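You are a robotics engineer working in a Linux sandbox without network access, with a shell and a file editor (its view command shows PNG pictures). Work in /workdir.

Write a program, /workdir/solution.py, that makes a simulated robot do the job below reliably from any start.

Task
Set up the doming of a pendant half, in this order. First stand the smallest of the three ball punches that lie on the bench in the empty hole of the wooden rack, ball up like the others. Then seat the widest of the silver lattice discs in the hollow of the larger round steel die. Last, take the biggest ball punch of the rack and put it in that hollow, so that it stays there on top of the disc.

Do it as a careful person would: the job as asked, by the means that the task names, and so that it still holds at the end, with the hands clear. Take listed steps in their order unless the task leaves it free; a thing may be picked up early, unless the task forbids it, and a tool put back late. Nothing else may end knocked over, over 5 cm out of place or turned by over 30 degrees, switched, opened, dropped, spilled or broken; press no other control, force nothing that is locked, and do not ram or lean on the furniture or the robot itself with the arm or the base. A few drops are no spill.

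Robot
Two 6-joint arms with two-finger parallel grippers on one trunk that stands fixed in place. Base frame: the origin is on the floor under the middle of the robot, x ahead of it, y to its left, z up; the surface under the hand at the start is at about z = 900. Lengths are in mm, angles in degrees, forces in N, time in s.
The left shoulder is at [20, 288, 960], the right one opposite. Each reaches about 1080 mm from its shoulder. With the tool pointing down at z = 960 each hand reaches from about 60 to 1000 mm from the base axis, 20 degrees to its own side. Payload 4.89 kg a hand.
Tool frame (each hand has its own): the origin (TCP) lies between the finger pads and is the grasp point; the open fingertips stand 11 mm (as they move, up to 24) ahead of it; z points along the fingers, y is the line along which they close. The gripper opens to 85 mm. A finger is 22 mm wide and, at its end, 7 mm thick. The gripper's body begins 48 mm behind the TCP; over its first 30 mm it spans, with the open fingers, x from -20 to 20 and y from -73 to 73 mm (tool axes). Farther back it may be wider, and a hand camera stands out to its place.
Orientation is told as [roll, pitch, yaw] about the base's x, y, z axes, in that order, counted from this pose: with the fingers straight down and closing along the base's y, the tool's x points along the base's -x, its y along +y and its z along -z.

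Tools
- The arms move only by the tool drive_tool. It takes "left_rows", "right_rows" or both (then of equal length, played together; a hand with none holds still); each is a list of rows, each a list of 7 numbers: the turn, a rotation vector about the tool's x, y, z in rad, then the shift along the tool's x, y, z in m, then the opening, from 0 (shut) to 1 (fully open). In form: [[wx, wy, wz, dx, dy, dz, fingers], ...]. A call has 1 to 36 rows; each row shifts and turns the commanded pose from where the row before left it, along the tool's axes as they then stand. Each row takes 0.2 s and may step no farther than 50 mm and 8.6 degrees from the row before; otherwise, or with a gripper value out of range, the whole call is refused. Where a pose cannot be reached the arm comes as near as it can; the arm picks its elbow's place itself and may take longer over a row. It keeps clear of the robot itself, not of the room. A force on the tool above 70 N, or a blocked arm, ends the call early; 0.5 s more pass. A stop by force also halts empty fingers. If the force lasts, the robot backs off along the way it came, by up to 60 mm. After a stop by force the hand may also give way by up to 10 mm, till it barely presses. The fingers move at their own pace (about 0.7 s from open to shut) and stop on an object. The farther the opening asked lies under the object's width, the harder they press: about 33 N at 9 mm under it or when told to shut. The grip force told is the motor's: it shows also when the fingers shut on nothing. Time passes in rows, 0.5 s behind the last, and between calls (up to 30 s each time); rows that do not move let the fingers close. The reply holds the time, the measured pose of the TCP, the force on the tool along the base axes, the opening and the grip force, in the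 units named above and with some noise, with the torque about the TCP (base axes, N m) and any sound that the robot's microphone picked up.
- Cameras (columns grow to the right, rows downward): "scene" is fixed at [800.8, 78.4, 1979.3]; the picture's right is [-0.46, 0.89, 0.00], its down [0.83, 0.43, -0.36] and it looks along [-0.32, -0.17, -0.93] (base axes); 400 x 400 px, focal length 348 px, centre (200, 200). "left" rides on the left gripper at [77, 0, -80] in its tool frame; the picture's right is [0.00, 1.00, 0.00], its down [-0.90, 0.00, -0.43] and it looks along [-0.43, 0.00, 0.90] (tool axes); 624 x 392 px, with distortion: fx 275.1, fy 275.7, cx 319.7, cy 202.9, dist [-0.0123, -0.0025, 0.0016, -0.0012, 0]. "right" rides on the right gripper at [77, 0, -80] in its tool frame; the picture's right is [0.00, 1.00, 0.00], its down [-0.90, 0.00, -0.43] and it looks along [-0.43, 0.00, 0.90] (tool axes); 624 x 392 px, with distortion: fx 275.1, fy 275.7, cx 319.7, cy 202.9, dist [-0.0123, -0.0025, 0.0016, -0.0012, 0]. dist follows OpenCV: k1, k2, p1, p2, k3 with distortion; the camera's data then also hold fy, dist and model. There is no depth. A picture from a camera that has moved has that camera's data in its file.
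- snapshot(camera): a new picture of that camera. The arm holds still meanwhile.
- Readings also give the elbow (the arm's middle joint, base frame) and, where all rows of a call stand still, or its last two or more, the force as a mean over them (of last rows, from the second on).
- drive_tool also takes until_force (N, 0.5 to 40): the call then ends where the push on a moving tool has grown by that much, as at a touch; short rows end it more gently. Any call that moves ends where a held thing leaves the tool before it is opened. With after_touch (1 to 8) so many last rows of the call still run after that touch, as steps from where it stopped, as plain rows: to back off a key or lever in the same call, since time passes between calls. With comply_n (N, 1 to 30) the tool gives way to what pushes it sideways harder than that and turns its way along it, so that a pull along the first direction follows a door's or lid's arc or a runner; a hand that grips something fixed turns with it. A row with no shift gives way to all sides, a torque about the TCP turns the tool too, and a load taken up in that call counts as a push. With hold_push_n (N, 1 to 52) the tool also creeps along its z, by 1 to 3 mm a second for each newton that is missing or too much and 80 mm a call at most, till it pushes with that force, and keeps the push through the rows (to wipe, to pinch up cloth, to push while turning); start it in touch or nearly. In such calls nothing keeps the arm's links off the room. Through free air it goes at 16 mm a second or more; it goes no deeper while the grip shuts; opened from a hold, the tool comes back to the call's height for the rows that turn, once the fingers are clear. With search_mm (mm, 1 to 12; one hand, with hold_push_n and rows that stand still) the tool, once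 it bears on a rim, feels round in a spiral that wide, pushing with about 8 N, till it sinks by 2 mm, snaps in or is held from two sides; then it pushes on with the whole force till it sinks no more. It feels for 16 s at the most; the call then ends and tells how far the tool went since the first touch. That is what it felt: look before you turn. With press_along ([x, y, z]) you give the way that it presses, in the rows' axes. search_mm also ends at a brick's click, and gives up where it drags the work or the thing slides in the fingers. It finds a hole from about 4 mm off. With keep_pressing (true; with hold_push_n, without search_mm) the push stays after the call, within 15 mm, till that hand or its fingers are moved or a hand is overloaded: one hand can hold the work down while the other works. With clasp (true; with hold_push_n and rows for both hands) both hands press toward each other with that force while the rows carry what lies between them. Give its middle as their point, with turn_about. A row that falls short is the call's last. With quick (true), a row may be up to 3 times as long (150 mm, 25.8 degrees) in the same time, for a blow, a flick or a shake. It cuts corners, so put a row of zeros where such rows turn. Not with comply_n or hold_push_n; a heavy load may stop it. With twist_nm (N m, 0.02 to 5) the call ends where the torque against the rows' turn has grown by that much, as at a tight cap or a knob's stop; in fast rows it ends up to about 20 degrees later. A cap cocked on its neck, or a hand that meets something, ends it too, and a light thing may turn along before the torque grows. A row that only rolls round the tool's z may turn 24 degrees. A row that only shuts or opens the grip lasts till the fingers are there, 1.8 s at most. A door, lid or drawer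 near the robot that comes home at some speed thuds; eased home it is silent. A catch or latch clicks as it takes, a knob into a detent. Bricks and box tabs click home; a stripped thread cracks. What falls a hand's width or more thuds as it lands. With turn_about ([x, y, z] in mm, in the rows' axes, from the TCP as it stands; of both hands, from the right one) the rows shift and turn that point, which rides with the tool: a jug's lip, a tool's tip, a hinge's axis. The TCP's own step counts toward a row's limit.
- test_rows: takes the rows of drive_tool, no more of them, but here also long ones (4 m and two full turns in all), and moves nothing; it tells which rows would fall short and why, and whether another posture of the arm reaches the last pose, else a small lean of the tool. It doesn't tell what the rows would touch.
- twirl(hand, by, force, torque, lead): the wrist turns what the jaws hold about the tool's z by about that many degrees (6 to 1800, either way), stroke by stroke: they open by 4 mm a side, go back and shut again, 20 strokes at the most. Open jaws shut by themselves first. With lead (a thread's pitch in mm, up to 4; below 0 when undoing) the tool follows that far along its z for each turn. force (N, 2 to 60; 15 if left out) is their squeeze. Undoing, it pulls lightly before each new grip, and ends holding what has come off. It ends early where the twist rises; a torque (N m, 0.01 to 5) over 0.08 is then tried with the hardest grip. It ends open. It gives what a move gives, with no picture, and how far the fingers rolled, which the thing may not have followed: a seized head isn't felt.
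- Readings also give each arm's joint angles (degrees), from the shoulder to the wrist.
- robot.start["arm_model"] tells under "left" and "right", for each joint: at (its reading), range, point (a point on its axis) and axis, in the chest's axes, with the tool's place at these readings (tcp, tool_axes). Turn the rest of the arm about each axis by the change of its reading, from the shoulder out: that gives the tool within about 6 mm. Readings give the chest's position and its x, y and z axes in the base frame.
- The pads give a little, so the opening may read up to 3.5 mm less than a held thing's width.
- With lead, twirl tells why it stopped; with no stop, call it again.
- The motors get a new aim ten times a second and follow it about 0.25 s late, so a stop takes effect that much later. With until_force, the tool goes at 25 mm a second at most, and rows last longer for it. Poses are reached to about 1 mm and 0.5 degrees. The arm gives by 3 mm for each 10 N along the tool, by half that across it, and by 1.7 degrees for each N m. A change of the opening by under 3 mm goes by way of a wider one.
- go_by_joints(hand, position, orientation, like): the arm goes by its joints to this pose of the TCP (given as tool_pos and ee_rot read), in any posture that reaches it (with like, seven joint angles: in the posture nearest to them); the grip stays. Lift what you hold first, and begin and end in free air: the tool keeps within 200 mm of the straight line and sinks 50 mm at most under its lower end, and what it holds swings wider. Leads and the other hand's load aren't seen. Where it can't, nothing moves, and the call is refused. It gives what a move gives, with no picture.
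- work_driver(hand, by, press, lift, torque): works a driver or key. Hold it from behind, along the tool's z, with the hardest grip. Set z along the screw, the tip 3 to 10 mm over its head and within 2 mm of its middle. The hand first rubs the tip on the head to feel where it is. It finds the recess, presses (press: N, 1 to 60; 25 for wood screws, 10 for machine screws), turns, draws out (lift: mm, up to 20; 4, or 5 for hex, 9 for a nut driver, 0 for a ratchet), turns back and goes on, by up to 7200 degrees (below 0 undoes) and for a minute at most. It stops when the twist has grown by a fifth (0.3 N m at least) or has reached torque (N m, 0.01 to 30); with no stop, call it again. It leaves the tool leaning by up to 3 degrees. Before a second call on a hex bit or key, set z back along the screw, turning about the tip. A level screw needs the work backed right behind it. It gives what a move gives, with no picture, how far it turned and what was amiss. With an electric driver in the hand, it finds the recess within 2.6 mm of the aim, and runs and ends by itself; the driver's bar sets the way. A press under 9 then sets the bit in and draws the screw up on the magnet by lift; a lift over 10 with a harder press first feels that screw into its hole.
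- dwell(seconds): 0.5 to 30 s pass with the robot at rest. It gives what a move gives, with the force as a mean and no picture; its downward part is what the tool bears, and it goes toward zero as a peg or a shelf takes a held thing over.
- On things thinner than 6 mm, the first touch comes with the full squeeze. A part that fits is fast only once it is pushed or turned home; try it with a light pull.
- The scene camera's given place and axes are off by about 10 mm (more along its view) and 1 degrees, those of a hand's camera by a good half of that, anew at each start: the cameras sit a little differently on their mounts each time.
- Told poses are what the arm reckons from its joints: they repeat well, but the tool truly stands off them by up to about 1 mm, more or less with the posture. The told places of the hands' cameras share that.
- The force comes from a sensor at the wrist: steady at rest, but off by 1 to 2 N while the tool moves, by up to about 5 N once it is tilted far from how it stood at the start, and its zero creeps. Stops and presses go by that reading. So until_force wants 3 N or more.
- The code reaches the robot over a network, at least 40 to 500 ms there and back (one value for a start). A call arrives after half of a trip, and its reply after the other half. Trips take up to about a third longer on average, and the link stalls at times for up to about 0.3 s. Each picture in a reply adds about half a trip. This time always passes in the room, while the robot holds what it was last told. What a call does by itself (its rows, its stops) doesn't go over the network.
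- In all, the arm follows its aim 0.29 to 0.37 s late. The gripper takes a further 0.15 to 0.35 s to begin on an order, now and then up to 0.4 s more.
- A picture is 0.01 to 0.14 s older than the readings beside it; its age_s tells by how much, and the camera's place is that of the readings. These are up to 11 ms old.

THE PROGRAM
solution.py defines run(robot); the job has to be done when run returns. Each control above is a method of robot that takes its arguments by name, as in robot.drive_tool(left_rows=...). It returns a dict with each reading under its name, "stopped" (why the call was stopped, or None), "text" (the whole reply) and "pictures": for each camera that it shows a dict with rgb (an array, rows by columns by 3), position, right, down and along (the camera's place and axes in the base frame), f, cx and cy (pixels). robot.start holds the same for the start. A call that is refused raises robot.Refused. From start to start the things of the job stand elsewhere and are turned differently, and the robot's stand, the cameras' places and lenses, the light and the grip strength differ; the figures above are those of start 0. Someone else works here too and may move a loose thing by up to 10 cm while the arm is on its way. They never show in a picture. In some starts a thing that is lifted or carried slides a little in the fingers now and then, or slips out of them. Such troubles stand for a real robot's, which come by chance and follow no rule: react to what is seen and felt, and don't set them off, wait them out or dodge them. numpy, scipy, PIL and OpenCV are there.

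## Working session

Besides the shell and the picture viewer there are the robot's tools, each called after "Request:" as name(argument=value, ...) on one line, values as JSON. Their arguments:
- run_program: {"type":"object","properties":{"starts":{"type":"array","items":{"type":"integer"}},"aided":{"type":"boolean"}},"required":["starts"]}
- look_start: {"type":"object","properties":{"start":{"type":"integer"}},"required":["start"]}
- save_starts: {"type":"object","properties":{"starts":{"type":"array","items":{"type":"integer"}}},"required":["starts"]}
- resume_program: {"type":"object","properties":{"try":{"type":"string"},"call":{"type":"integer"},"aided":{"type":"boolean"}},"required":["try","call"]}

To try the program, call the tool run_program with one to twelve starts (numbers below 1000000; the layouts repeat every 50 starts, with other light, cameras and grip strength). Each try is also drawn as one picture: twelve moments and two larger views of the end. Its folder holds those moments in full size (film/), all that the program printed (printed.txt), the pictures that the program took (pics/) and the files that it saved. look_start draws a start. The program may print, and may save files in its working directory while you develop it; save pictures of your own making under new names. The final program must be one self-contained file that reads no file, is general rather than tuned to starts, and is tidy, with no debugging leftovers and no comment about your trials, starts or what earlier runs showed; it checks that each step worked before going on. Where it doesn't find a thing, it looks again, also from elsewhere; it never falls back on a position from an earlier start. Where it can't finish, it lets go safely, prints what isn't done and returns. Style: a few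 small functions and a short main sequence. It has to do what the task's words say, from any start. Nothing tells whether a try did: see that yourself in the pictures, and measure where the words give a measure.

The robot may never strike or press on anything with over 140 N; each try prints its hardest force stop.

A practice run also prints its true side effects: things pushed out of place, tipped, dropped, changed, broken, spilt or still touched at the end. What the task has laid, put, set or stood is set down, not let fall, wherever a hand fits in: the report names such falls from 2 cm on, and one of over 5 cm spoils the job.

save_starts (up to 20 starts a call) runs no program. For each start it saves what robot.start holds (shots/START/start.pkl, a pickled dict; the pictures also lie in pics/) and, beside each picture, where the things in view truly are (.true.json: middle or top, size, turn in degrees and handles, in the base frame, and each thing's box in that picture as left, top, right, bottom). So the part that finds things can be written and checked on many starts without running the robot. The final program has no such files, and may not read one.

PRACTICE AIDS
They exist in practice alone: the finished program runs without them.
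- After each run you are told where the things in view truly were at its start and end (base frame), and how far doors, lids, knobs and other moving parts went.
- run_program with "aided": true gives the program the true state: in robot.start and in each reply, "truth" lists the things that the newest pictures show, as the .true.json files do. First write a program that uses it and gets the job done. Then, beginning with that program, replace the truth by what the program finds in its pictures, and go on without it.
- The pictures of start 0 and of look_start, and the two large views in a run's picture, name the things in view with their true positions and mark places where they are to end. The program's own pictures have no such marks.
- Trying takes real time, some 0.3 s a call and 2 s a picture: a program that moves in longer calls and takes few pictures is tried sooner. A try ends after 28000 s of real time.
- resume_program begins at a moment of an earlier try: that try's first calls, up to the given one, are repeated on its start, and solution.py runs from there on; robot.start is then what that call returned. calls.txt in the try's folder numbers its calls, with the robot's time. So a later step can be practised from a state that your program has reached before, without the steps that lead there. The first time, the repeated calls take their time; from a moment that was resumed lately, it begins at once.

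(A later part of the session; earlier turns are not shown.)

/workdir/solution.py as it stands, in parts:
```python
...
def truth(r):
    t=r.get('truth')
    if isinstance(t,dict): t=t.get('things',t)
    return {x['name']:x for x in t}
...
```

```bash
mkdir -p /workdir/parts; cd /workdir; cat > parts/spy.py <<'E'


# ---- development only: records every picture with the readings and the truth
import pickle as _pickle
class Spy:
    def __init__(s, robot):
        s._r = robot; s.start = robot.start; s.Refused = robot.Refused; s.items = []; s.last = robot.start; s.tag = ''; s.n = 0
        s.truth = {t['name']: t for t in robot.start.get('truth') or []}
    def __getattr__(s, name):
        f = getattr(s._r, name)
        def call(**k):
            r = f(**k); s.n += 1
            if name == 'snapshot':
                import sys
                fr = sys._getframe(1); names = []
                while fr and fr.f_code.co_name != 'run' and len(names) < 8: names.append(fr.f_code.co_name); fr = fr.f_back
                tr = {t['name']: t for t in r.get('truth') or []}; s.truth.update(tr)
                pic = dict(r['pictures'][k['camera']])
                s.items.append(dict(tag=s.tag or '<'.join(names[1:4]), call=s.n, side=k['camera'], pic=pic, truth=tr,
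                                    r={a: b for a, b in s.last.items() if a not in ('pictures', 'truth')}))
                s.tag = ''
            elif 'left_tool_pos' in r:
                s.last = r
                if r.get('stopped') and 'as much as was asked' not in r['stopped']: print('   [call %d t %.0f] stopped:' % (s.n, r['time']), r['stopped'][:150])
                for line in r['text'].split('\n'):
                    if 'sound' in line or 'heard' in line: print('   [call %d]' % s.n, line)
            return r
        return call
_run = run
def run(robot):
    spy = Spy(robot)
    try: _run(spy)
    finally:
        _pickle.dump(spy.items, open('log.pkl', 'wb')); print('calls', spy.n, 'pictures', len(spy.items), 'time', spy.last['time'])
E
cat > parts/aided.py <<'E'
import cv2
import numpy as np
from scipy.spatial.transform import Rotation

UP = np.array([0.0, 0.0, 1.0]); ZERO=np.zeros(3)
CAMERA = np.array([77.0, 0.0, -80.0]); GAZE = np.array([-0.43, 0.0, 0.903])
def heading(yaw): return np.array([np.cos(np.radians(yaw)), np.sin(np.radians(yaw)), 0.0])
def bearing(v): return np.degrees(np.arctan2(v[1], v[0]))
def tool_axes(yaw, tilt, roll=0.0):
    return Rotation.from_euler("xyz", [roll, -tilt, yaw], degrees=True).as_matrix() @ np.diag([-1.0, 1.0, -1.0])
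def fingertip(opening): return np.sqrt(57.15**2 - (opening / 2 - 5.5) ** 2) - 32.5

class Hand:
    def __init__(self, robot, side):
        self.robot, self.side = robot, side
        self.opening = 85.0
        self.read(robot.start)
    def read(self, reply):
        self.reply=reply
        self.pos = np.array(reply[f"{self.side}_tool_pos"])
        roll, pitch, yaw = reply[f"{self.side}_ee_rot"]
        self.joints = np.array(reply[f"{self.side}_joint angles"])
        wound = (self.joints[6] - self.joints[0]) * (1 if self.side == "left" else -1)
        self.yaw, self.tilt = yaw + 360 * round((wound - yaw) / 360), -pitch
        self.axes = tool_axes(yaw, -pitch, roll)
        self.width = reply[f"{self.side}_width"]
        self.stopped = reply.get("stopped")
    def drive(self, rows, **options):
        for i in range(0, len(rows), 36):
            self.read(self.robot.drive_tool(**{f"{self.side}_rows": rows[i:i + 36]}, **options))
            if self.stopped: break
        return not self.stopped
    def at(self, point): return self.pos + self.axes @ point
    def local(self, p): return (p-self.pos)@self.axes
    def move(self, goal, yaw=None, tilt=None, point=ZERO, step=40, turn=6, **options):
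        start = np.r_[self.at(point), self.yaw, self.tilt]
        end = np.r_[goal, self.yaw if yaw is None else yaw, self.tilt if tilt is None else tilt]
        way = end - start
        count = int(max(np.linalg.norm(way[:3]) / step, np.linalg.norm(way[3:]) / turn)) + 1
        pos, axes, rows = self.pos, self.axes, []
        for pose in np.linspace(start, end, count + 1)[1:]:
            next_axes = tool_axes(*pose[3:])
            next_pos = pose[:3] - next_axes @ point
            rows.append([*Rotation.from_matrix(axes.T @ next_axes).as_rotvec().tolist(), *((next_pos - pos) @ axes / 1000).tolist(), self.opening / 85])
            pos, axes = next_pos, next_axes
        ok=self.drive(rows, **options)
        e=self.at(point)-goal
        if ok and np.linalg.norm(e)>2.5 or self.joints[0]<-18: print('   ERR',self.side,np.round(goal),e.round(1),self.joints)
        return ok
    def grip(self, opening):
        self.opening = float(opening)
        self.drive([[0, 0, 0, 0, 0, 0, self.opening / 85]])
    def look(self,tag):
        self.read(self.robot.dwell(seconds=0.5)); self.robot.tag=tag
        return self.robot.snapshot(camera=self.side)
    def inspect(self, P, dist, yaw, tilt, tag):
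        self.move(np.array(P,float),yaw,tilt,point=CAMERA+dist*GAZE) if 0 else self.move(np.array(P,float)-tool_axes(yaw,tilt)@(CAMERA+dist*GAZE),yaw,tilt)
        return self.look(tag)

def run(robot):
    L,A=Hand(robot,'left'),Hand(robot,'right')
    def c(n): return np.array(robot.truth[n]['centre'],float)
    def rel(h,n,tag):
        h.look(tag); t=robot.truth[n]
        fresh=n in robot.items[-1]['truth']
        print(tag,'| in tool',h.local(c(n)).round(1),'yaw',t['yaw'],'tilt',t['tilt'],'tool',round(h.yaw),round(h.tilt),'w',h.width,'at',c(n),'' if fresh else 'NOT IN VIEW','t',h.reply['time'])
    for h,y in((L,200),(A,-200)):
        for yaw,tilt,d in((0,0,270),(60,0,270),(50,-25,240),(0,-25,290),(-50,-25,240),(-60,0,270),(0,20,330),(0,0,230)):
            h.inspect([430,y,900],d,yaw,tilt,'cal')
        h.move([400,1.6*y,1150],0,0)
    S='small ball punch'; D='part-formed pendant half'; B='medium ball punch'; DIE='large doming die'
    L.inspect([540,220,900],330,0,-10,'survey')
    def track(h,n,views,tag):
        for k in range(3):
            p=c(n)
            for d,yaw,tilt in views: h.inspect(p,d,yaw,tilt,tag)
            if np.linalg.norm(c(n)-p)<2: return
            print('MOVED',n,p,c(n),tag)
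    # step 1
    L.grip(34)
    for k in range(3):
        track(L,S,[(200,0,-25)],'small')
        p0=c(S); m=robot.truth[S]; print(m)
        yaw=m['yaw']+180; t=-heading(yaw)*np.cos(np.radians(3.9))-UP*np.sin(np.radians(3.9))
        ball=p0-32.5*t; ball[2]=912.5; tail=ball+77.5*t
        end=ball+32*t; end[2]=901+11*np.cos(np.radians(36)); pt=fingertip(15)*UP
        L.move(end+[0,0,100],yaw,-36,pt); L.move(end+[0,0,30],yaw,-36,pt); L.look('small pre')
        if np.linalg.norm(c(S)-p0)<2: break
        print('MOVED at pre',p0,c(S)); L.move(L.pos+100*UP)
    L.move(end+[0,0,8],yaw,-36,pt); L.move(end,yaw,-36,pt,step=2,until_force=4); L.grip(0); rel(L,S,'small grasp')
    tl=L.local(tail)
    L.move(L.pos+50*UP,step=20); rel(L,S,'small lifted')
    L.move(L.pos+80*UP,step=20)
    hole=np.array(robot.truth['second rack hole']['top'])+[0,0,32]
    L.inspect(hole+[0,40,0],220,0,-25,'hole'); rel(L,S,'small over rack')
    hole=np.array(robot.truth['second rack hole']['top'])+[0,0,32]
    L.move(hole+[-90,0,90],0,50,tl); rel(L,S,'small upright')
    L.move(hole+[0,0,70],0,50,tl); L.move(hole+[0,0,6],0,50,tl,step=15); rel(L,S,'small above')
    if L.width>10:
        off=c(S)-45*UP-L.at(tl); print('tail off',off.round(1)); 
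        if np.linalg.norm(off)>2: tl=tl+off@L.axes
        L.move(hole+[0,0,4],0,50,tl); L.move(hole+[0,0,-35],0,50,tl,step=1.2,until_force=4); print('depth',(hole-L.at(tl)).round(1)); rel(L,S,'small in')
    L.grip(30); L.move(L.pos-60*L.axes[:,2],step=15); rel(L,S,'small done')
    L.move(L.pos+80*UP); L.inspect(hole,220,0,-25,'rack done'); L.move([400,320,1150],0,0)
    # step 2
    for P in([520,-150,900],[600,-330,900],[800,-250,900]): A.inspect(P,330,0,-5,'survey')
    A.inspect(c(DIE)+37*UP,220,0,5,'die')
    A.grip(58)
    for k in range(3):
        p0=c(D); A.move(p0+200*UP,0,0)
        A.inspect(p0,200,0,-25,'disc'); A.inspect(p0,200,0,15,'disc')
        away=c(DIE)-p0; yaw=0
        if np.linalg.norm(away)<190: yaw=float(np.clip(bearing(away),-100,100))
        if np.linalg.norm(c(D)-p0)>2: print('MOVED',p0,c(D)); continue
        end=p0+3*heading(yaw); end[2]=900.8+11*np.sin(np.radians(12)); pt=fingertip(41)*UP
        A.move(end+120*UP,yaw,12,pt); A.move(end+35*UP,yaw,12,pt); A.look('disc pre')
        if np.linalg.norm(c(D)-p0)<2: break
        print('MOVED at pre',p0,c(D)); A.move(A.pos+100*UP)
    A.move(end+8*UP,yaw,12,pt); A.move(end,yaw,12,pt,step=2,until_force=4); A.grip(33); rel(A,D,'disc grasp')
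    dt=A.local(np.r_[p0[:2],900])
    A.move(A.pos+110*UP,step=20); rel(A,D,'disc lifted')
    top=c(DIE)+37*UP
    A.move(top+35*UP,0,12,dt); rel(A,D,'disc over')
    if np.linalg.norm(c(DIE)+37*UP-top)>2: print('MOVED die',top,c(DIE)); top=c(DIE)+37*UP; A.move(top+35*UP,0,12,dt)
    if A.width>36:
        A.move(top+3*UP,0,12,dt,step=10); A.move(top-30*UP,0,12,dt,step=0.8,until_force=3); rel(A,D,'disc low'); print('disc bottom',(A.at(dt)-top).round(1))
        A.grip(43); rel(A,D,'disc out'); A.move(A.pos+40*UP,step=10); 
    A.inspect(top,190,0,5,'disc done'); print(robot.truth[D]); A.move([400,-320,1150],0,0)
    # step 3
    L.grip(50)
    b=c(B)+31*UP; pt=(fingertip(32)-12)*UP
    L.inspect(b,200,0,-25,'ball'); L.move(b+60*UP,0,-50,pt); L.move(b,0,-50,pt+40*UP); L.look('ball pre')
    if np.linalg.norm(c(B)+31*UP-b)>2: print('MOVED',b,c(B)); b=c(B)+31*UP
    L.move(b,0,-50,pt,step=5,until_force=5); L.grip(0); rel(L,B,'ball grasp')
    L.move(b+45*UP,0,-50,pt,step=5,until_force=10); rel(L,B,'ball up')
    Q=np.array([c('punch rack')[0]-190,60,916.])
    L.move(Q+[0,0,115],0,-50,pt); L.move(Q+[0,0,60],0,34,pt,turn=4); rel(L,B,'ball level')
    L.move(Q+10*UP,0,34,pt,step=10,until_force=4); L.move(Q-4*UP,0,34,pt,step=1,until_force=4); rel(L,B,'ball laid')
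    L.grip(50); L.move(L.pos+60*UP,step=15); rel(L,B,'ball let go'); L.move([400,320,1150],0,0)
    A.grip(36); A.inspect([430,60,900],330,0,-10,'survey')
    for k in range(3):
        track(A,B,[(200,0,-25)],'big')
        m=robot.truth[B]; print(m); p0=c(B)
        yaw=0; t=heading(yaw)*np.cos(np.radians(6))-UP*np.sin(np.radians(6))
        ball=p0-31*t; ball[2]=916
        end=ball+55*t; end[2]=902; pt=fingertip(16)*UP
        A.move(end+100*UP,yaw,0,pt); A.move(end+35*UP,yaw,0,pt); A.look('big pre')
        if np.linalg.norm(c(B)-p0)<2: break
        print('MOVED at pre',p0,c(B))
    A.move(end+8*UP,yaw,0,pt); A.move(end,yaw,0,pt,step=2,until_force=4); A.grip(0); rel(A,B,'big grasp')
    bt=A.local(ball)
    A.move(A.pos+110*UP,step=20); rel(A,B,'big lifted')
    top=c(DIE)+37*UP; spot=top-4*heading(-45)
    A.move(spot+55*UP,0,10,bt); rel(A,B,'big near'); A.move(spot+40*UP,-45,42,bt); rel(A,B,'big over')
    if A.width>10:
        A.move(spot+3*UP,-45,42,bt,step=10); A.move(spot-20*UP,-45,42,bt,step=0.8,until_force=3); rel(A,B,'big down'); print('ball',(A.at(bt)-top).round(1))
        A.move(A.at(bt),-45,25,bt,turn=0.5,until_force=3); rel(A,B,'big lean'); 
        A.grip(36); A.move(A.pos-50*A.axes[:,2],step=10); rel(A,B,'big done')
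    A.move(A.pos+50*UP); A.inspect(top,220,0,5,'end'); print('END',c(B)-top,robot.truth[B],robot.truth[D])
    A.move([400,-320,1150],0,0)
E
cat parts/aided.py parts/spy.py > solution.py
```

```text
(no output)
```

Request:
run_program(starts=[1,2,3,4], aided=true)

```text
start 1: the program ran to its end; ended at 280 s after 211 calls; force stops 0; side effects: none; picture: runs/009_start1/film.png
truly, at the start (base frame, mm): small ball punch middle [380.0, 100.0, 910.0], turned -90.0 degrees; second rack hole top [510.0, 268.0, 908.0], turned -90.0 degrees; part-formed pendant half middle [508.0, -191.0, 902.0], turned -104.0 degrees; large doming die hollow top [800.0, -250.0, 943.0], turned -90.0 degrees; medium ball punch middle [510.0, 216.0, 955.0], turned -90.0 degrees; large doming die middle [800.0, -250.0, 937.0], turned -90.0 degrees; smaller ball punch middle [510.0, 320.0, 952.0], turned -90.0 degrees; medium doming die middle [510.0, 20.0, 926.0], turned -90.0 degrees; slim ball punch middle [510.0, 372.0, 951.0], turned -90.0 degrees; punch rack middle [510.0, 320.0, 920.0], turned -90.0 degrees
truly, at the end (base frame, mm): small ball punch middle [511.0, 268.0, 953.0], turned -174.0 degrees; second rack hole top [510.0, 268.0, 908.0], turned -90.0 degrees; part-formed pendant half middle [799.0, -251.0, 949.0], turned -102.0 degrees; large doming die hollow top [800.0, -250.0, 943.0], turned -90.0 degrees; medium ball punch middle [817.0, -267.0, 979.0], turned -133.0 degrees; large doming die middle [800.0, -250.0, 937.0], turned -90.0 degrees; smaller ball punch middle [510.0, 320.0, 952.0], turned -90.0 degrees; slim ball punch middle [510.0, 372.0, 951.0], turned -90.0 degrees; smallest ball punch middle [510.0, 424.0, 950.0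], turned -90.0 degrees; punch rack middle [510.0, 320.0, 920.0], turned -90.0 degrees; binding wire spool middle [510.0, -475.0, 925.0], turned -90.0 degrees; silver ring middle [493.0, -563.0, 906.0], turned -90.0 degrees; hand file middle [580.0, -575.0, 911.0], turned -86.0 degrees; silver ring middle [517.0, -563.0, 906.0], turned -90.0 degrees; rawhide mallet middle [664.0, 330.0, 914.0], turned -82.0 degrees; silver ring middle [485.0, -587.0, 906.0], turned -90.0 degrees
truly, parts that move: kitchen scale tare button slides from 0 (shut) to 2 (open) mm: -0 at the start, -0 to -0 on the way, -0 at the end; chain-nose pliers handle turns from 0 (shut) to 28 (open) degrees: 0 at the start, 0 to 0 on the way, 0 at the end
3.]  t 116.0
disc grasp | in tool [ 3.6 -0.5 24.1] yaw -104.0 tilt 1 tool 0 12 w 40.4 at [ 508. -192.  902.]  t 156.2
disc lifted | in tool [ 3.4 -0.2 23.6] yaw -103.0 tilt 1 tool 0 12 w 40.4 at [ 508. -192. 1012.]  t 159.5
disc over | in tool [ 2.9 -0.5 23.5] yaw -103.0 tilt 0 tool 0 12 w 40.4 at [ 801. -250. 1011.]  t 163.3
disc low | in tool [ 3.3 -0.5 23.3] yaw -103.0 tilt 0 tool 0 12 w 40.4 at [ 800. -251.  969.]  t 170.5
disc bottom [-0.1  0.  -7.8]
disc out | in tool [ 8.4 -0.6 42.7] yaw -102.0 tilt 2 tool 0 12 w 43.2 at [ 799. -251.  949.]  t 173.4
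{'name': 'part-formed pendant half', 'centre': [799.0, -251.0, 949.0], 'size': [41.0, 41.0, 5.0], 'yaw': -102.0, 'tilt': 2, 'foot_top_z': [946.0, 952.0]}
ball grasp | in tool [-23.    0.7  32.7] yaw -90.0 tilt 179 tool 0 -50 w 31.6 at [510. 216. 955.]  t 195.4
ball up | in tool [-23.    0.8  32.3] yaw -90.0 tilt 180 tool 0 -50 w 31.6 at [ 509.  217. 1000.]  t 199.4
ball level | in tool [-23.1   0.9  32.5] yaw -89.0 tilt 97 tool 0 34 w 31.6 at [351.  61. 972.]  t 208.1
ball laid | in tool [-23.3   0.7  32.7] yaw -89.0 tilt 96 tool 0 34 w 31.6 at [352.  61. 913.]  t 215.5
ball let go | in tool [ 9.4  0.3 82.1] yaw -90.0 tilt 96 tool 0 34 w 50.4 at [352.  61. 913.]  t 220.0
{'name': 'medium ball punch', 'centre': [352.0, 61.0, 913.0], 'size': [32.0, 32.0, 94.0], 'yaw': -90.0, 'tilt': 96, 'foot_top_z': [892.0, 934.0]}
big grasp | in tool [24.3 -0.3 14. ] yaw -90.0 tilt 96 tool 0 0 w 16.0 at [352.  61. 913.]  t 240.4
big lifted | in tool [24.8 -0.1 14. ] yaw -90.0 tilt 95 tool 0 0 w 16.0 at [ 351.   61. 1022.]  t 243.8
big near | in tool [24.1  0.  15.4] yaw -90.0 tilt 83 tool 0 10 w 15.6 at [ 829. -246. 1030.]  t 249.1
big over | in tool [25.   0.2 15.2] yaw -132.0 tilt 51 tool -45 42 w 15.6 at [ 815. -264. 1031.]  t 253.2
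big down | in tool [25.4 -0.8 15.9] yaw -133.0 tilt 51 tool -45 42 w 15.6 at [ 815. -266.  983.]  t 260.1
ball [-2.4  2.4 -7.4]
big lean | in tool [25.   0.1 15.7] yaw -133.0 tilt 62 tool -45 31 w 15.6 at [ 817. -267.  979.]  t 266.7
big done | in tool [25.2  0.7 65.4] yaw -133.0 tilt 61 tool -45 31 w 36.0 at [ 817. -267.  979.]  t 271.4
END [ 17. -17.   5.] {'name': 'medium ball punch', 'centre': [817.0, -267.0, 979.0], 'size': [32.0, 32.0, 94.0], 'yaw': -133.0, 'tilt': 61, 'foot_top_z': [941.0, 1017.0]} {'name': 'part-formed pendant half', 'centre': [799.0, -251.0, 949.0], 'size': [41.0, 41.0, 5.0], 'yaw': -102.0, 'tilt': 2, 'foot_top_z': [946.0, 952.0]}
calls 211 pictures 59 time 279.7

start 2: the program ran to its end; ended at 292 s after 211 calls; force stops 0; side effects: none; picture: runs/009_start2/film.png
truly, at the start (base frame, mm): small ball punch middle [430.0, 50.0, 910.0], turned -90.0 degrees; second rack hole top [560.0, 218.0, 908.0], turned -90.0 degrees; part-formed pendant half middle [654.0, -154.0, 902.0], turned 16.0 degrees; large doming die hollow top [850.0, -300.0, 943.0], turned -90.0 degrees; medium ball punch middle [560.0, 166.0, 955.0], turned -90.0 degrees; large doming die middle [850.0, -300.0, 937.0], turned -90.0 degrees; smaller ball punch middle [560.0, 270.0, 952.0], turned -90.0 degrees; slim ball punch middle [560.0, 322.0, 951.0], turned -90.0 degrees; punch rack middle [560.0, 270.0, 920.0], turned -90.0 degrees; smallest ball punch middle [560.0, 374.0, 950.0], turned -90.0 degrees; rawhide mallet middle [715.0, 280.0, 914.0], turned -82.0 degrees; medium doming die middle [560.0, -30.0, 926.0], turned -90.0 degrees; fineness stamp middle [810.0, 288.0, 903.0], turned -84.0 degrees; steel bench block middle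 [825.0, 200.0, 910.0], turned -84.0 degrees
truly, at the end (base frame, mm): small ball punch middle [559.0, 219.0, 953.0], turned -177.0 degrees; second rack hole top [560.0, 218.0, 908.0], turned -90.0 degrees; large doming die hollow top [850.0, -300.0, 943.0], turned -90.0 degrees; medium ball punch middle [866.0, -315.0, 978.0], turned -134.0 degrees; large doming die middle [850.0, -300.0, 937.0], turned -90.0 degrees; slim ball punch middle [560.0, 322.0, 951.0], turned -90.0 degrees; smaller ball punch middle [560.0, 270.0, 952.0], turned -90.0 degrees; smallest ball punch middle [560.0, 374.0, 950.0], turned -90.0 degrees; punch rack middle [560.0, 270.0, 920.0], turned -90.0 degrees; binding wire spool middle [560.0, -525.0, 925.0], turned -90.0 degrees; medium doming die middle [560.0, -30.0, 926.0], turned -90.0 degrees; silver ring middle [543.0, -613.0, 906.0], turned -90.0 degrees; rawhide mallet middle [715.0, 280.0, 914.0], turned -82.0 degrees; hand file middle [630.0, -625.0, 911.0], turned -86.0 degrees; silver ring middle [567.0, -613.0, 906.0], turned -90.0 degrees; silver ring middle [535.0, -637.0, 906.0], turned -90.0 degrees
truly, parts that move: kitchen scale tare button slides from 0 (shut) to 2 (open) mm: -0 at the start, -0 to -0 on the way, -0 at the end; chain-nose pliers handle turns from 0 (shut) to 28 (open) degrees: 0 at the start, 0 to 0 on the way, 0 at the end
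 at [559. 219. 953.]  t 122.0
disc grasp | in tool [ 4.2  1.  23.1] yaw 16.0 tilt 1 tool 0 12 w 40.5 at [ 654. -153.  902.]  t 164.3
disc lifted | in tool [ 3.8  0.9 23.2] yaw 16.0 tilt 1 tool 0 12 w 40.5 at [ 654. -153. 1011.]  t 167.8
disc over | in tool [ 3.6  0.7 22.6] yaw 16.0 tilt 0 tool 0 12 w 40.5 at [ 850. -300. 1013.]  t 171.4
disc low | in tool [ 3.5  1.2 22.7] yaw 16.0 tilt 1 tool 0 12 w 40.5 at [ 850. -299.  969.]  t 178.6
disc bottom [-0.6 -0.2 -7.6]
disc out | in tool [ 8.5  1.3 42.1] yaw 13.0 tilt 2 tool 0 12 w 43.2 at [ 849. -299.  949.]  t 181.7
{'name': 'part-formed pendant half', 'centre': [849.0, -299.0, 949.0], 'size': [41.0, 41.0, 5.0], 'yaw': 13.0, 'tilt': 2, 'foot_top_z': [945.0, 952.0]}
ball grasp | in tool [-23.8  -0.4  31.6] yaw -90.0 tilt 179 tool 0 -50 w 31.6 at [560. 165. 955.]  t 204.4
ball up | in tool [-23.5  -0.1  32.2] yaw -91.0 tilt 179 tool 0 -50 w 31.6 at [560. 166. 999.]  t 208.7
ball level | in tool [-23.   -0.1  33.3] yaw -89.0 tilt 97 tool 0 34 w 31.6 at [401.  60. 971.]  t 217.3
ball laid | in tool [-23.5  -0.5  32.6] yaw -90.0 tilt 96 tool 0 34 w 31.6 at [401.  59. 913.]  t 224.7
ball let go | in tool [10.2 -0.5 82.3] yaw -90.0 tilt 96 tool 0 34 w 50.8 at [401.  59. 913.]  t 229.4
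{'name': 'medium ball punch', 'centre': [401.0, 59.0, 913.0], 'size': [32.0, 32.0, 94.0], 'yaw': -90.0, 'tilt': 96, 'foot_top_z': [892.0, 934.0]}
big grasp | in tool [24.6  0.  13.6] yaw -90.0 tilt 96 tool 0 0 w 16.0 at [401.  59. 913.]  t 251.2
big lifted | in tool [25.6 -0.1 14.2] yaw -90.0 tilt 96 tool 0 0 w 16.0 at [ 400.   59. 1022.]  t 254.7
big near | in tool [24.8  0.7 14.4] yaw -90.0 tilt 86 tool 0 10 w 15.6 at [ 877. -298. 1029.]  t 260.0
big over | in tool [25.3  0.7 13.5] yaw -134.0 tilt 54 tool -45 42 w 15.6 at [ 865. -314. 1032.]  t 264.3
big down | in tool [25.9 -0.2 13.3] yaw -134.0 tilt 54 tool -45 42 w 15.6 at [ 864. -315.  982.]  t 272.4
ball [-2.8  2.  -9.6]
big lean | in tool [25.8  0.9 13.7] yaw -135.0 tilt 64 tool -45 32 w 15.6 at [ 866. -315.  978.]  t 278.7
big done | in tool [26.5  0.8 62.9] yaw -134.0 tilt 63 tool -45 32 w 36.0 at [ 866. -315.  978.]  t 283.8
END [ 16. -15.   4.] {'name': 'medium ball punch', 'centre': [866.0, -315.0, 978.0], 'size': [32.0, 32.0, 94.0], 'yaw': -134.0, 'tilt': 63, 'foot_top_z': [942.0, 1014.0]} {'name': 'part-formed pendant half', 'centre': [850.0, -299.0, 949.0], 'size': [41.0, 41.0, 5.0], 'yaw': 13.0, 'tilt': 1, 'foot_top_z': [946.0, 952.0]}
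calls 211 pictures 59 time 292.4

start 3: the program ran to its end; ended at 362 s after 223 calls; force stops 0; side effects: none; picture: runs/009_start3/film.png
truly, at the start (base frame, mm): small ball punch middle [430.0, 50.0, 910.0], turned -90.0 degrees; second rack hole top [560.0, 218.0, 908.0], turned -90.0 degrees; part-formed pendant half middle [680.0, -309.0, 902.0], turned -2.0 degrees; large doming die hollow top [850.0, -300.0, 943.0], turned -90.0 degrees; medium ball punch middle [560.0, 166.0, 955.0], turned -90.0 degrees; large doming die middle [850.0, -300.0, 937.0], turned -90.0 degrees; medium doming die middle [560.0, -30.0, 926.0], turned -90.0 degrees; chain-nose pliers handle middle [736.0, -245.0, 904.0], turned to 0.0 degrees (shut 0.0, open 28.0); blued steel bar middle [736.0, -192.0, 907.0], turned 89.0 degrees; smaller ball punch middle [560.0, 270.0, 952.0], turned -90.0 degrees; chain-nose pliers middle [764.0, -246.0, 905.0], turned -76.0 degrees; swage block middle [782.0, -171.0, 926.0], turned 173.0 degrees; binding wire spool middle [560.0, -525.0, 925.0], turned -90.0 degrees; slim ball punch middle [560.0, 322.0, 951.0], turned -90.0 degrees; punch rack middle [560.0, 270.0, 920.0], turned -90.0 degrees; finished pendant half middle [782.0, -369.0, 904.0], turned -80.0 degrees
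truly, at the end (base frame, mm): small ball punch middle [561.0, 218.0, 953.0], turned -178.0 degrees; second rack hole top [560.0, 218.0, 908.0], turned -90.0 degrees; large doming die hollow top [850.0, -300.0, 943.0], turned -90.0 degrees; medium ball punch middle [866.0, -316.0, 978.0], turned -135.0 degrees; large doming die middle [850.0, -300.0, 937.0], turned -90.0 degrees; slim ball punch middle [560.0, 322.0, 951.0], turned -90.0 degrees; smaller ball punch middle [560.0, 270.0, 952.0], turned -90.0 degrees; smallest ball punch middle [560.0, 374.0, 950.0], turned -90.0 degrees; punch rack middle [560.0, 270.0, 920.0], turned -90.0 degrees; binding wire spool middle [560.0, -525.0, 925.0], turned -90.0 degrees; medium doming die middle [560.0, -30.0, 926.0], turned -90.0 degrees; silver ring middle [543.0, -613.0, 906.0], turned -90.0 degrees; rawhide mallet middle [715.0, 280.0, 914.0], turned -82.0 degrees; hand file middle [630.0, -625.0, 911.0], turned -86.0 degrees; silver ring middle [567.0, -613.0, 906.0], turned -90.0 degrees; silver ring middle [535.0, -637.0, 906.0], turned -90.0 degrees
truly, parts that move: chain-nose pliers handle turns from 0 (shut) to 28 (open) degrees: 0 at the start, 0 to 0 on the way, 0 at the end; kitchen scale tare button slides from 0 (shut) to 2 (open) mm: -0 at the start, -0 to -0 on the way, -0 at the end
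9.  902.] [ 625. -333.  902.]
disc grasp | in tool [ 3.2 -0.8 21.6] yaw -1.0 tilt 1 tool 0 12 w 40.8 at [ 625. -334.  903.]  t 211.2
disc lifted | in tool [ 3.1 -0.8 22.6] yaw -1.0 tilt 0 tool 0 12 w 40.8 at [ 625. -334. 1012.]  t 215.4
disc over | in tool [ 3.2 -0.4 22.1] yaw -1.0 tilt 1 tool 0 12 w 40.8 at [ 850. -301. 1012.]  t 220.5
disc low | in tool [ 3.3 -0.8 22. ] yaw -1.0 tilt 1 tool 0 12 w 40.8 at [ 850. -300.  970.]  t 228.8
disc bottom [ 0.   0.9 -6.6]
disc out | in tool [ 7.7  0.3 42.5] yaw -2.0 tilt 1 tool 0 12 w 42.8 at [ 850. -299.  949.]  t 232.6
{'name': 'part-formed pendant half', 'centre': [850.0, -299.0, 949.0], 'size': [41.0, 41.0, 5.0], 'yaw': -2.0, 'tilt': 1, 'foot_top_z': [946.0, 952.0]}
ball grasp | in tool [-23.9  -0.3  32.6] yaw -90.0 tilt 179 tool 0 -50 w 31.6 at [560. 166. 955.]  t 260.0
ball up | in tool [-23.5  -0.2  32.7] yaw -90.0 tilt 179 tool 0 -50 w 31.6 at [559. 166. 999.]  t 264.8
ball level | in tool [-24.2  -0.3  32.6] yaw -90.0 tilt 97 tool 0 33 w 31.6 at [401.  60. 972.]  t 274.2
ball laid | in tool [-24.1   0.3  32.8] yaw -91.0 tilt 96 tool 0 34 w 31.6 at [402.  60. 913.]  t 282.6
ball let go | in tool [ 9.3 -0.3 82.4] yaw -91.0 tilt 96 tool 0 34 w 50.3 at [402.  60. 913.]  t 288.4
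{'name': 'medium ball punch', 'centre': [402.0, 60.0, 913.0], 'size': [32.0, 32.0, 94.0], 'yaw': -91.0, 'tilt': 96, 'foot_top_z': [892.0, 934.0]}
big grasp | in tool [24.2 -0.8 13.8] yaw -90.0 tilt 96 tool 0 0 w 16.0 at [402.  59. 913.]  t 313.9
big lifted | in tool [24.3 -0.7 14.3] yaw -90.0 tilt 96 tool 0 0 w 16.0 at [ 402.   60. 1022.]  t 318.1
big near | in tool [24.7 -0.6 14.3] yaw -90.0 tilt 86 tool 0 10 w 16.0 at [ 877. -298. 1031.]  t 324.9
big over | in tool [24.4 -0.6 13.6] yaw -135.0 tilt 54 tool -45 42 w 16.0 at [ 864. -316. 1032.]  t 330.8
big down | in tool [24.1 -0.5 14.1] yaw -135.0 tilt 54 tool -45 42 w 16.0 at [ 865. -315.  983.]  t 338.8
ball [-2.4  3.2 -9.2]
big lean | in tool [24.1 -0.3 13.9] yaw -135.0 tilt 63 tool -45 33 w 16.0 at [ 866. -316.  979.]  t 345.7
big done | in tool [25.1 -0.4 64.5] yaw -135.0 tilt 62 tool -45 33 w 36.0 at [ 866. -316.  978.]  t 351.5
END [ 16. -16.   4.] {'name': 'medium ball punch', 'centre': [866.0, -316.0, 978.0], 'size': [32.0, 32.0, 94.0], 'yaw': -135.0, 'tilt': 62, 'foot_top_z': [942.0, 1014.0]} {'name': 'part-formed pendant half', 'centre': [850.0, -299.0, 949.0], 'size': [41.0, 41.0, 5.0], 'yaw': -2.0, 'tilt': 1, 'foot_top_z': [946.0, 951.0]}
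calls 223 pictures 62 time 361.5

start 4: the program ran to its end; ended at 289 s after 211 calls; force stops 0; side effects: none; picture: runs/009_start4/film.png
truly, at the start (base frame, mm): small ball punch middle [480.0, 100.0, 910.0], turned -90.0 degrees; second rack hole top [610.0, 268.0, 908.0], turned -90.0 degrees; part-formed pendant half middle [579.0, -140.0, 902.0], turned 150.0 degrees; large doming die hollow top [900.0, -250.0, 943.0], turned -90.0 degrees; medium ball punch middle [610.0, 216.0, 955.0], turned -90.0 degrees; large doming die middle [900.0, -250.0, 937.0], turned -90.0 degrees; smaller ball punch middle [610.0, 320.0, 952.0], turned -90.0 degrees; binding wire spool middle [610.0, -475.0, 925.0], turned -90.0 degrees; slim ball punch middle [610.0, 372.0, 951.0], turned -90.0 degrees; punch rack middle [610.0, 320.0, 920.0], turned -90.0 degrees; medium doming die middle [610.0, 20.0, 926.0], turned -90.0 degrees; smallest ball punch middle [610.0, 424.0, 950.0], turned -90.0 degrees; chain-nose pliers handle middle [786.0, -195.0, 904.0], turned to 0.0 degrees (shut 0.0, open 28.0); blued steel bar middle [786.0, -142.0, 907.0], turned 89.0 degrees; chain-nose pliers middle [814.0, -196.0, 905.0], turned -76.0 degrees; hand file middle [680.0, -575.0, 911.0], turned -86.0 degrees
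truly, at the end (base frame, mm): small ball punch middle [611.0, 268.0, 953.0], turned -180.0 degrees; second rack hole top [610.0, 268.0, 908.0], turned -90.0 degrees; large doming die hollow top [900.0, -250.0, 943.0], turned -90.0 degrees; medium ball punch middle [915.0, -267.0, 978.0], turned -135.0 degrees; large doming die middle [900.0, -250.0, 937.0], turned -90.0 degrees; smaller ball punch middle [610.0, 320.0, 952.0], turned -90.0 degrees; slim ball punch middle [610.0, 372.0, 951.0], turned -90.0 degrees; smallest ball punch middle [610.0, 424.0, 950.0], turned -90.0 degrees; punch rack middle [610.0, 320.0, 920.0], turned -90.0 degrees; binding wire spool middle [610.0, -475.0, 925.0], turned -90.0 degrees; silver ring middle [593.0, -563.0, 906.0], turned -90.0 degrees; silver ring middle [585.0, -587.0, 906.0], turned -90.0 degrees; silver ring middle [617.0, -563.0, 906.0], turned -90.0 degrees; parts dish middle [605.0, -580.0, 909.0], turned -90.0 degrees; hand file middle [680.0, -575.0, 911.0], turned -86.0 degrees; silver ring middle [605.0, -601.0, 906.0], turned -90.0 degrees
truly, parts that move: chain-nose pliers handle turns from 0 (shut) to 28 (open) degrees: 0 at the start, 0 to 0 on the way, 0 at the end; kitchen scale tare button slides from 0 (shut) to 2 (open) mm: -0 at the start, -0 to -0 on the way, -0 at the end
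268. 953.]  t 119.1
disc grasp | in tool [ 3.3 -0.1 23.2] yaw 150.0 tilt 0 tool 0 12 w 40.4 at [ 579. -140.  902.]  t 160.9
disc lifted | in tool [ 2.8  0.2 23.2] yaw 150.0 tilt 1 tool 0 12 w 40.4 at [ 579. -140. 1012.]  t 164.2
disc over | in tool [ 3.2 -0.2 22.9] yaw 150.0 tilt 0 tool 0 12 w 40.4 at [ 899. -251. 1011.]  t 168.3
disc low | in tool [ 2.9 -0.2 23.2] yaw 150.0 tilt 1 tool 0 12 w 40.4 at [ 901. -250.  968.]  t 175.6
disc bottom [ 0.6  0.1 -8.1]
disc out | in tool [ 3.   0.1 22.4] yaw 150.0 tilt 1 tool 0 12 w 43.2 at [ 901. -250.  969.]  t 178.5
{'name': 'part-formed pendant half', 'centre': [901.0, -251.0, 949.0], 'size': [41.0, 41.0, 5.0], 'yaw': 149.0, 'tilt': 2, 'foot_top_z': [946.0, 952.0]}
ball grasp | in tool [-23.4  -0.1  32.2] yaw -90.0 tilt 180 tool 0 -50 w 31.6 at [610. 216. 955.]  t 202.7
ball up | in tool [-24.   -0.2  32.3] yaw -91.0 tilt 180 tool 0 -50 w 31.6 at [ 609.  216. 1000.]  t 206.8
ball level | in tool [-23.3   0.1  31.5] yaw -90.0 tilt 96 tool 0 34 w 31.6 at [451.  59. 972.]  t 215.5
ball laid | in tool [-23.1   0.2  32. ] yaw -90.0 tilt 96 tool 0 34 w 31.6 at [450.  60. 913.]  t 223.1
ball let go | in tool [10.2  0.1 82.2] yaw -90.0 tilt 96 tool 0 34 w 49.6 at [450.  60. 913.]  t 227.7
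{'name': 'medium ball punch', 'centre': [450.0, 60.0, 913.0], 'size': [32.0, 32.0, 94.0], 'yaw': -90.0, 'tilt': 96, 'foot_top_z': [892.0, 934.0]}
big grasp | in tool [24.  -0.7 13.9] yaw -90.0 tilt 96 tool 0 0 w 16.0 at [450.  59. 913.]  t 248.8
big lifted | in tool [24.1 -0.4 13.8] yaw -90.0 tilt 96 tool 0 0 w 16.0 at [ 450.   59. 1023.]  t 252.2
big near | in tool [23.6 -0.4 13.7] yaw -90.0 tilt 86 tool 0 10 w 16.0 at [ 929. -249. 1030.]  t 257.4
big over | in tool [24.5 -0.  14.8] yaw -135.0 tilt 54 tool -45 42 w 16.0 at [ 914. -265. 1032.]  t 261.8
big down | in tool [24.2 -0.5 14.9] yaw -135.0 tilt 54 tool -45 42 w 16.0 at [ 915. -266.  982.]  t 269.4
ball [-2.4  2.6 -9.4]
big lean | in tool [23.7  0.1 14.2] yaw -135.0 tilt 63 tool -45 34 w 16.0 at [ 916. -267.  979.]  t 275.0
big done | in tool [25.  -1.  65.1] yaw -135.0 tilt 61 tool -45 34 w 36.0 at [ 915. -267.  978.]  t 279.6
END [ 15. -17.   4.] {'name': 'medium ball punch', 'centre': [915.0, -267.0, 978.0], 'size': [32.0, 32.0, 94.0], 'yaw': -135.0, 'tilt': 61, 'foot_top_z': [942.0, 1015.0]} {'name': 'part-formed pendant half', 'centre': [901.0, -251.0, 949.0], 'size': [41.0, 41.0, 5.0], 'yaw': 149.0, 'tilt': 3, 'foot_top_z': [945.0, 952.0]}
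calls 211 pictures 59 time 288.5
```

```bash
cd /workdir; grep -H -E "MOVED|ERR|call [0-9]|depth|NOT IN" runs/009_*/printed.txt | cut -c1-220; du -sh runs/009_start1; df -h . | tail -1
python - <<'E'
s=open('parts/spy.py').read()
s=s.replace("""    spy = Spy(robot)
    try: _run(spy)
    finally:
""","""    import contextlib
    spy = Spy(robot)
    try:
        with open('dbg.txt', 'w') as f, contextlib.redirect_stdout(f): _run(spy)
    finally:
""")
open('parts/spy.py','w').write(s)
E
cat parts/aided.py parts/spy.py > solution.py
```

```text
runs/009_start1/printed.txt:depth [-0.9  0.4 31.7]
runs/009_start2/printed.txt:depth [ 0.4 -1.  31.7]
runs/009_start3/printed.txt:depth [-0.8  0.3 31.3]
runs/009_start3/printed.txt:MOVED at pre [ 680. -309.  902.] [ 625. -333.  902.]
runs/009_start4/printed.txt:depth [-0.9 -0.3 31.5]
66M	runs/009_start1
/dev/vda        252G  2.0G   80G   3% /
```

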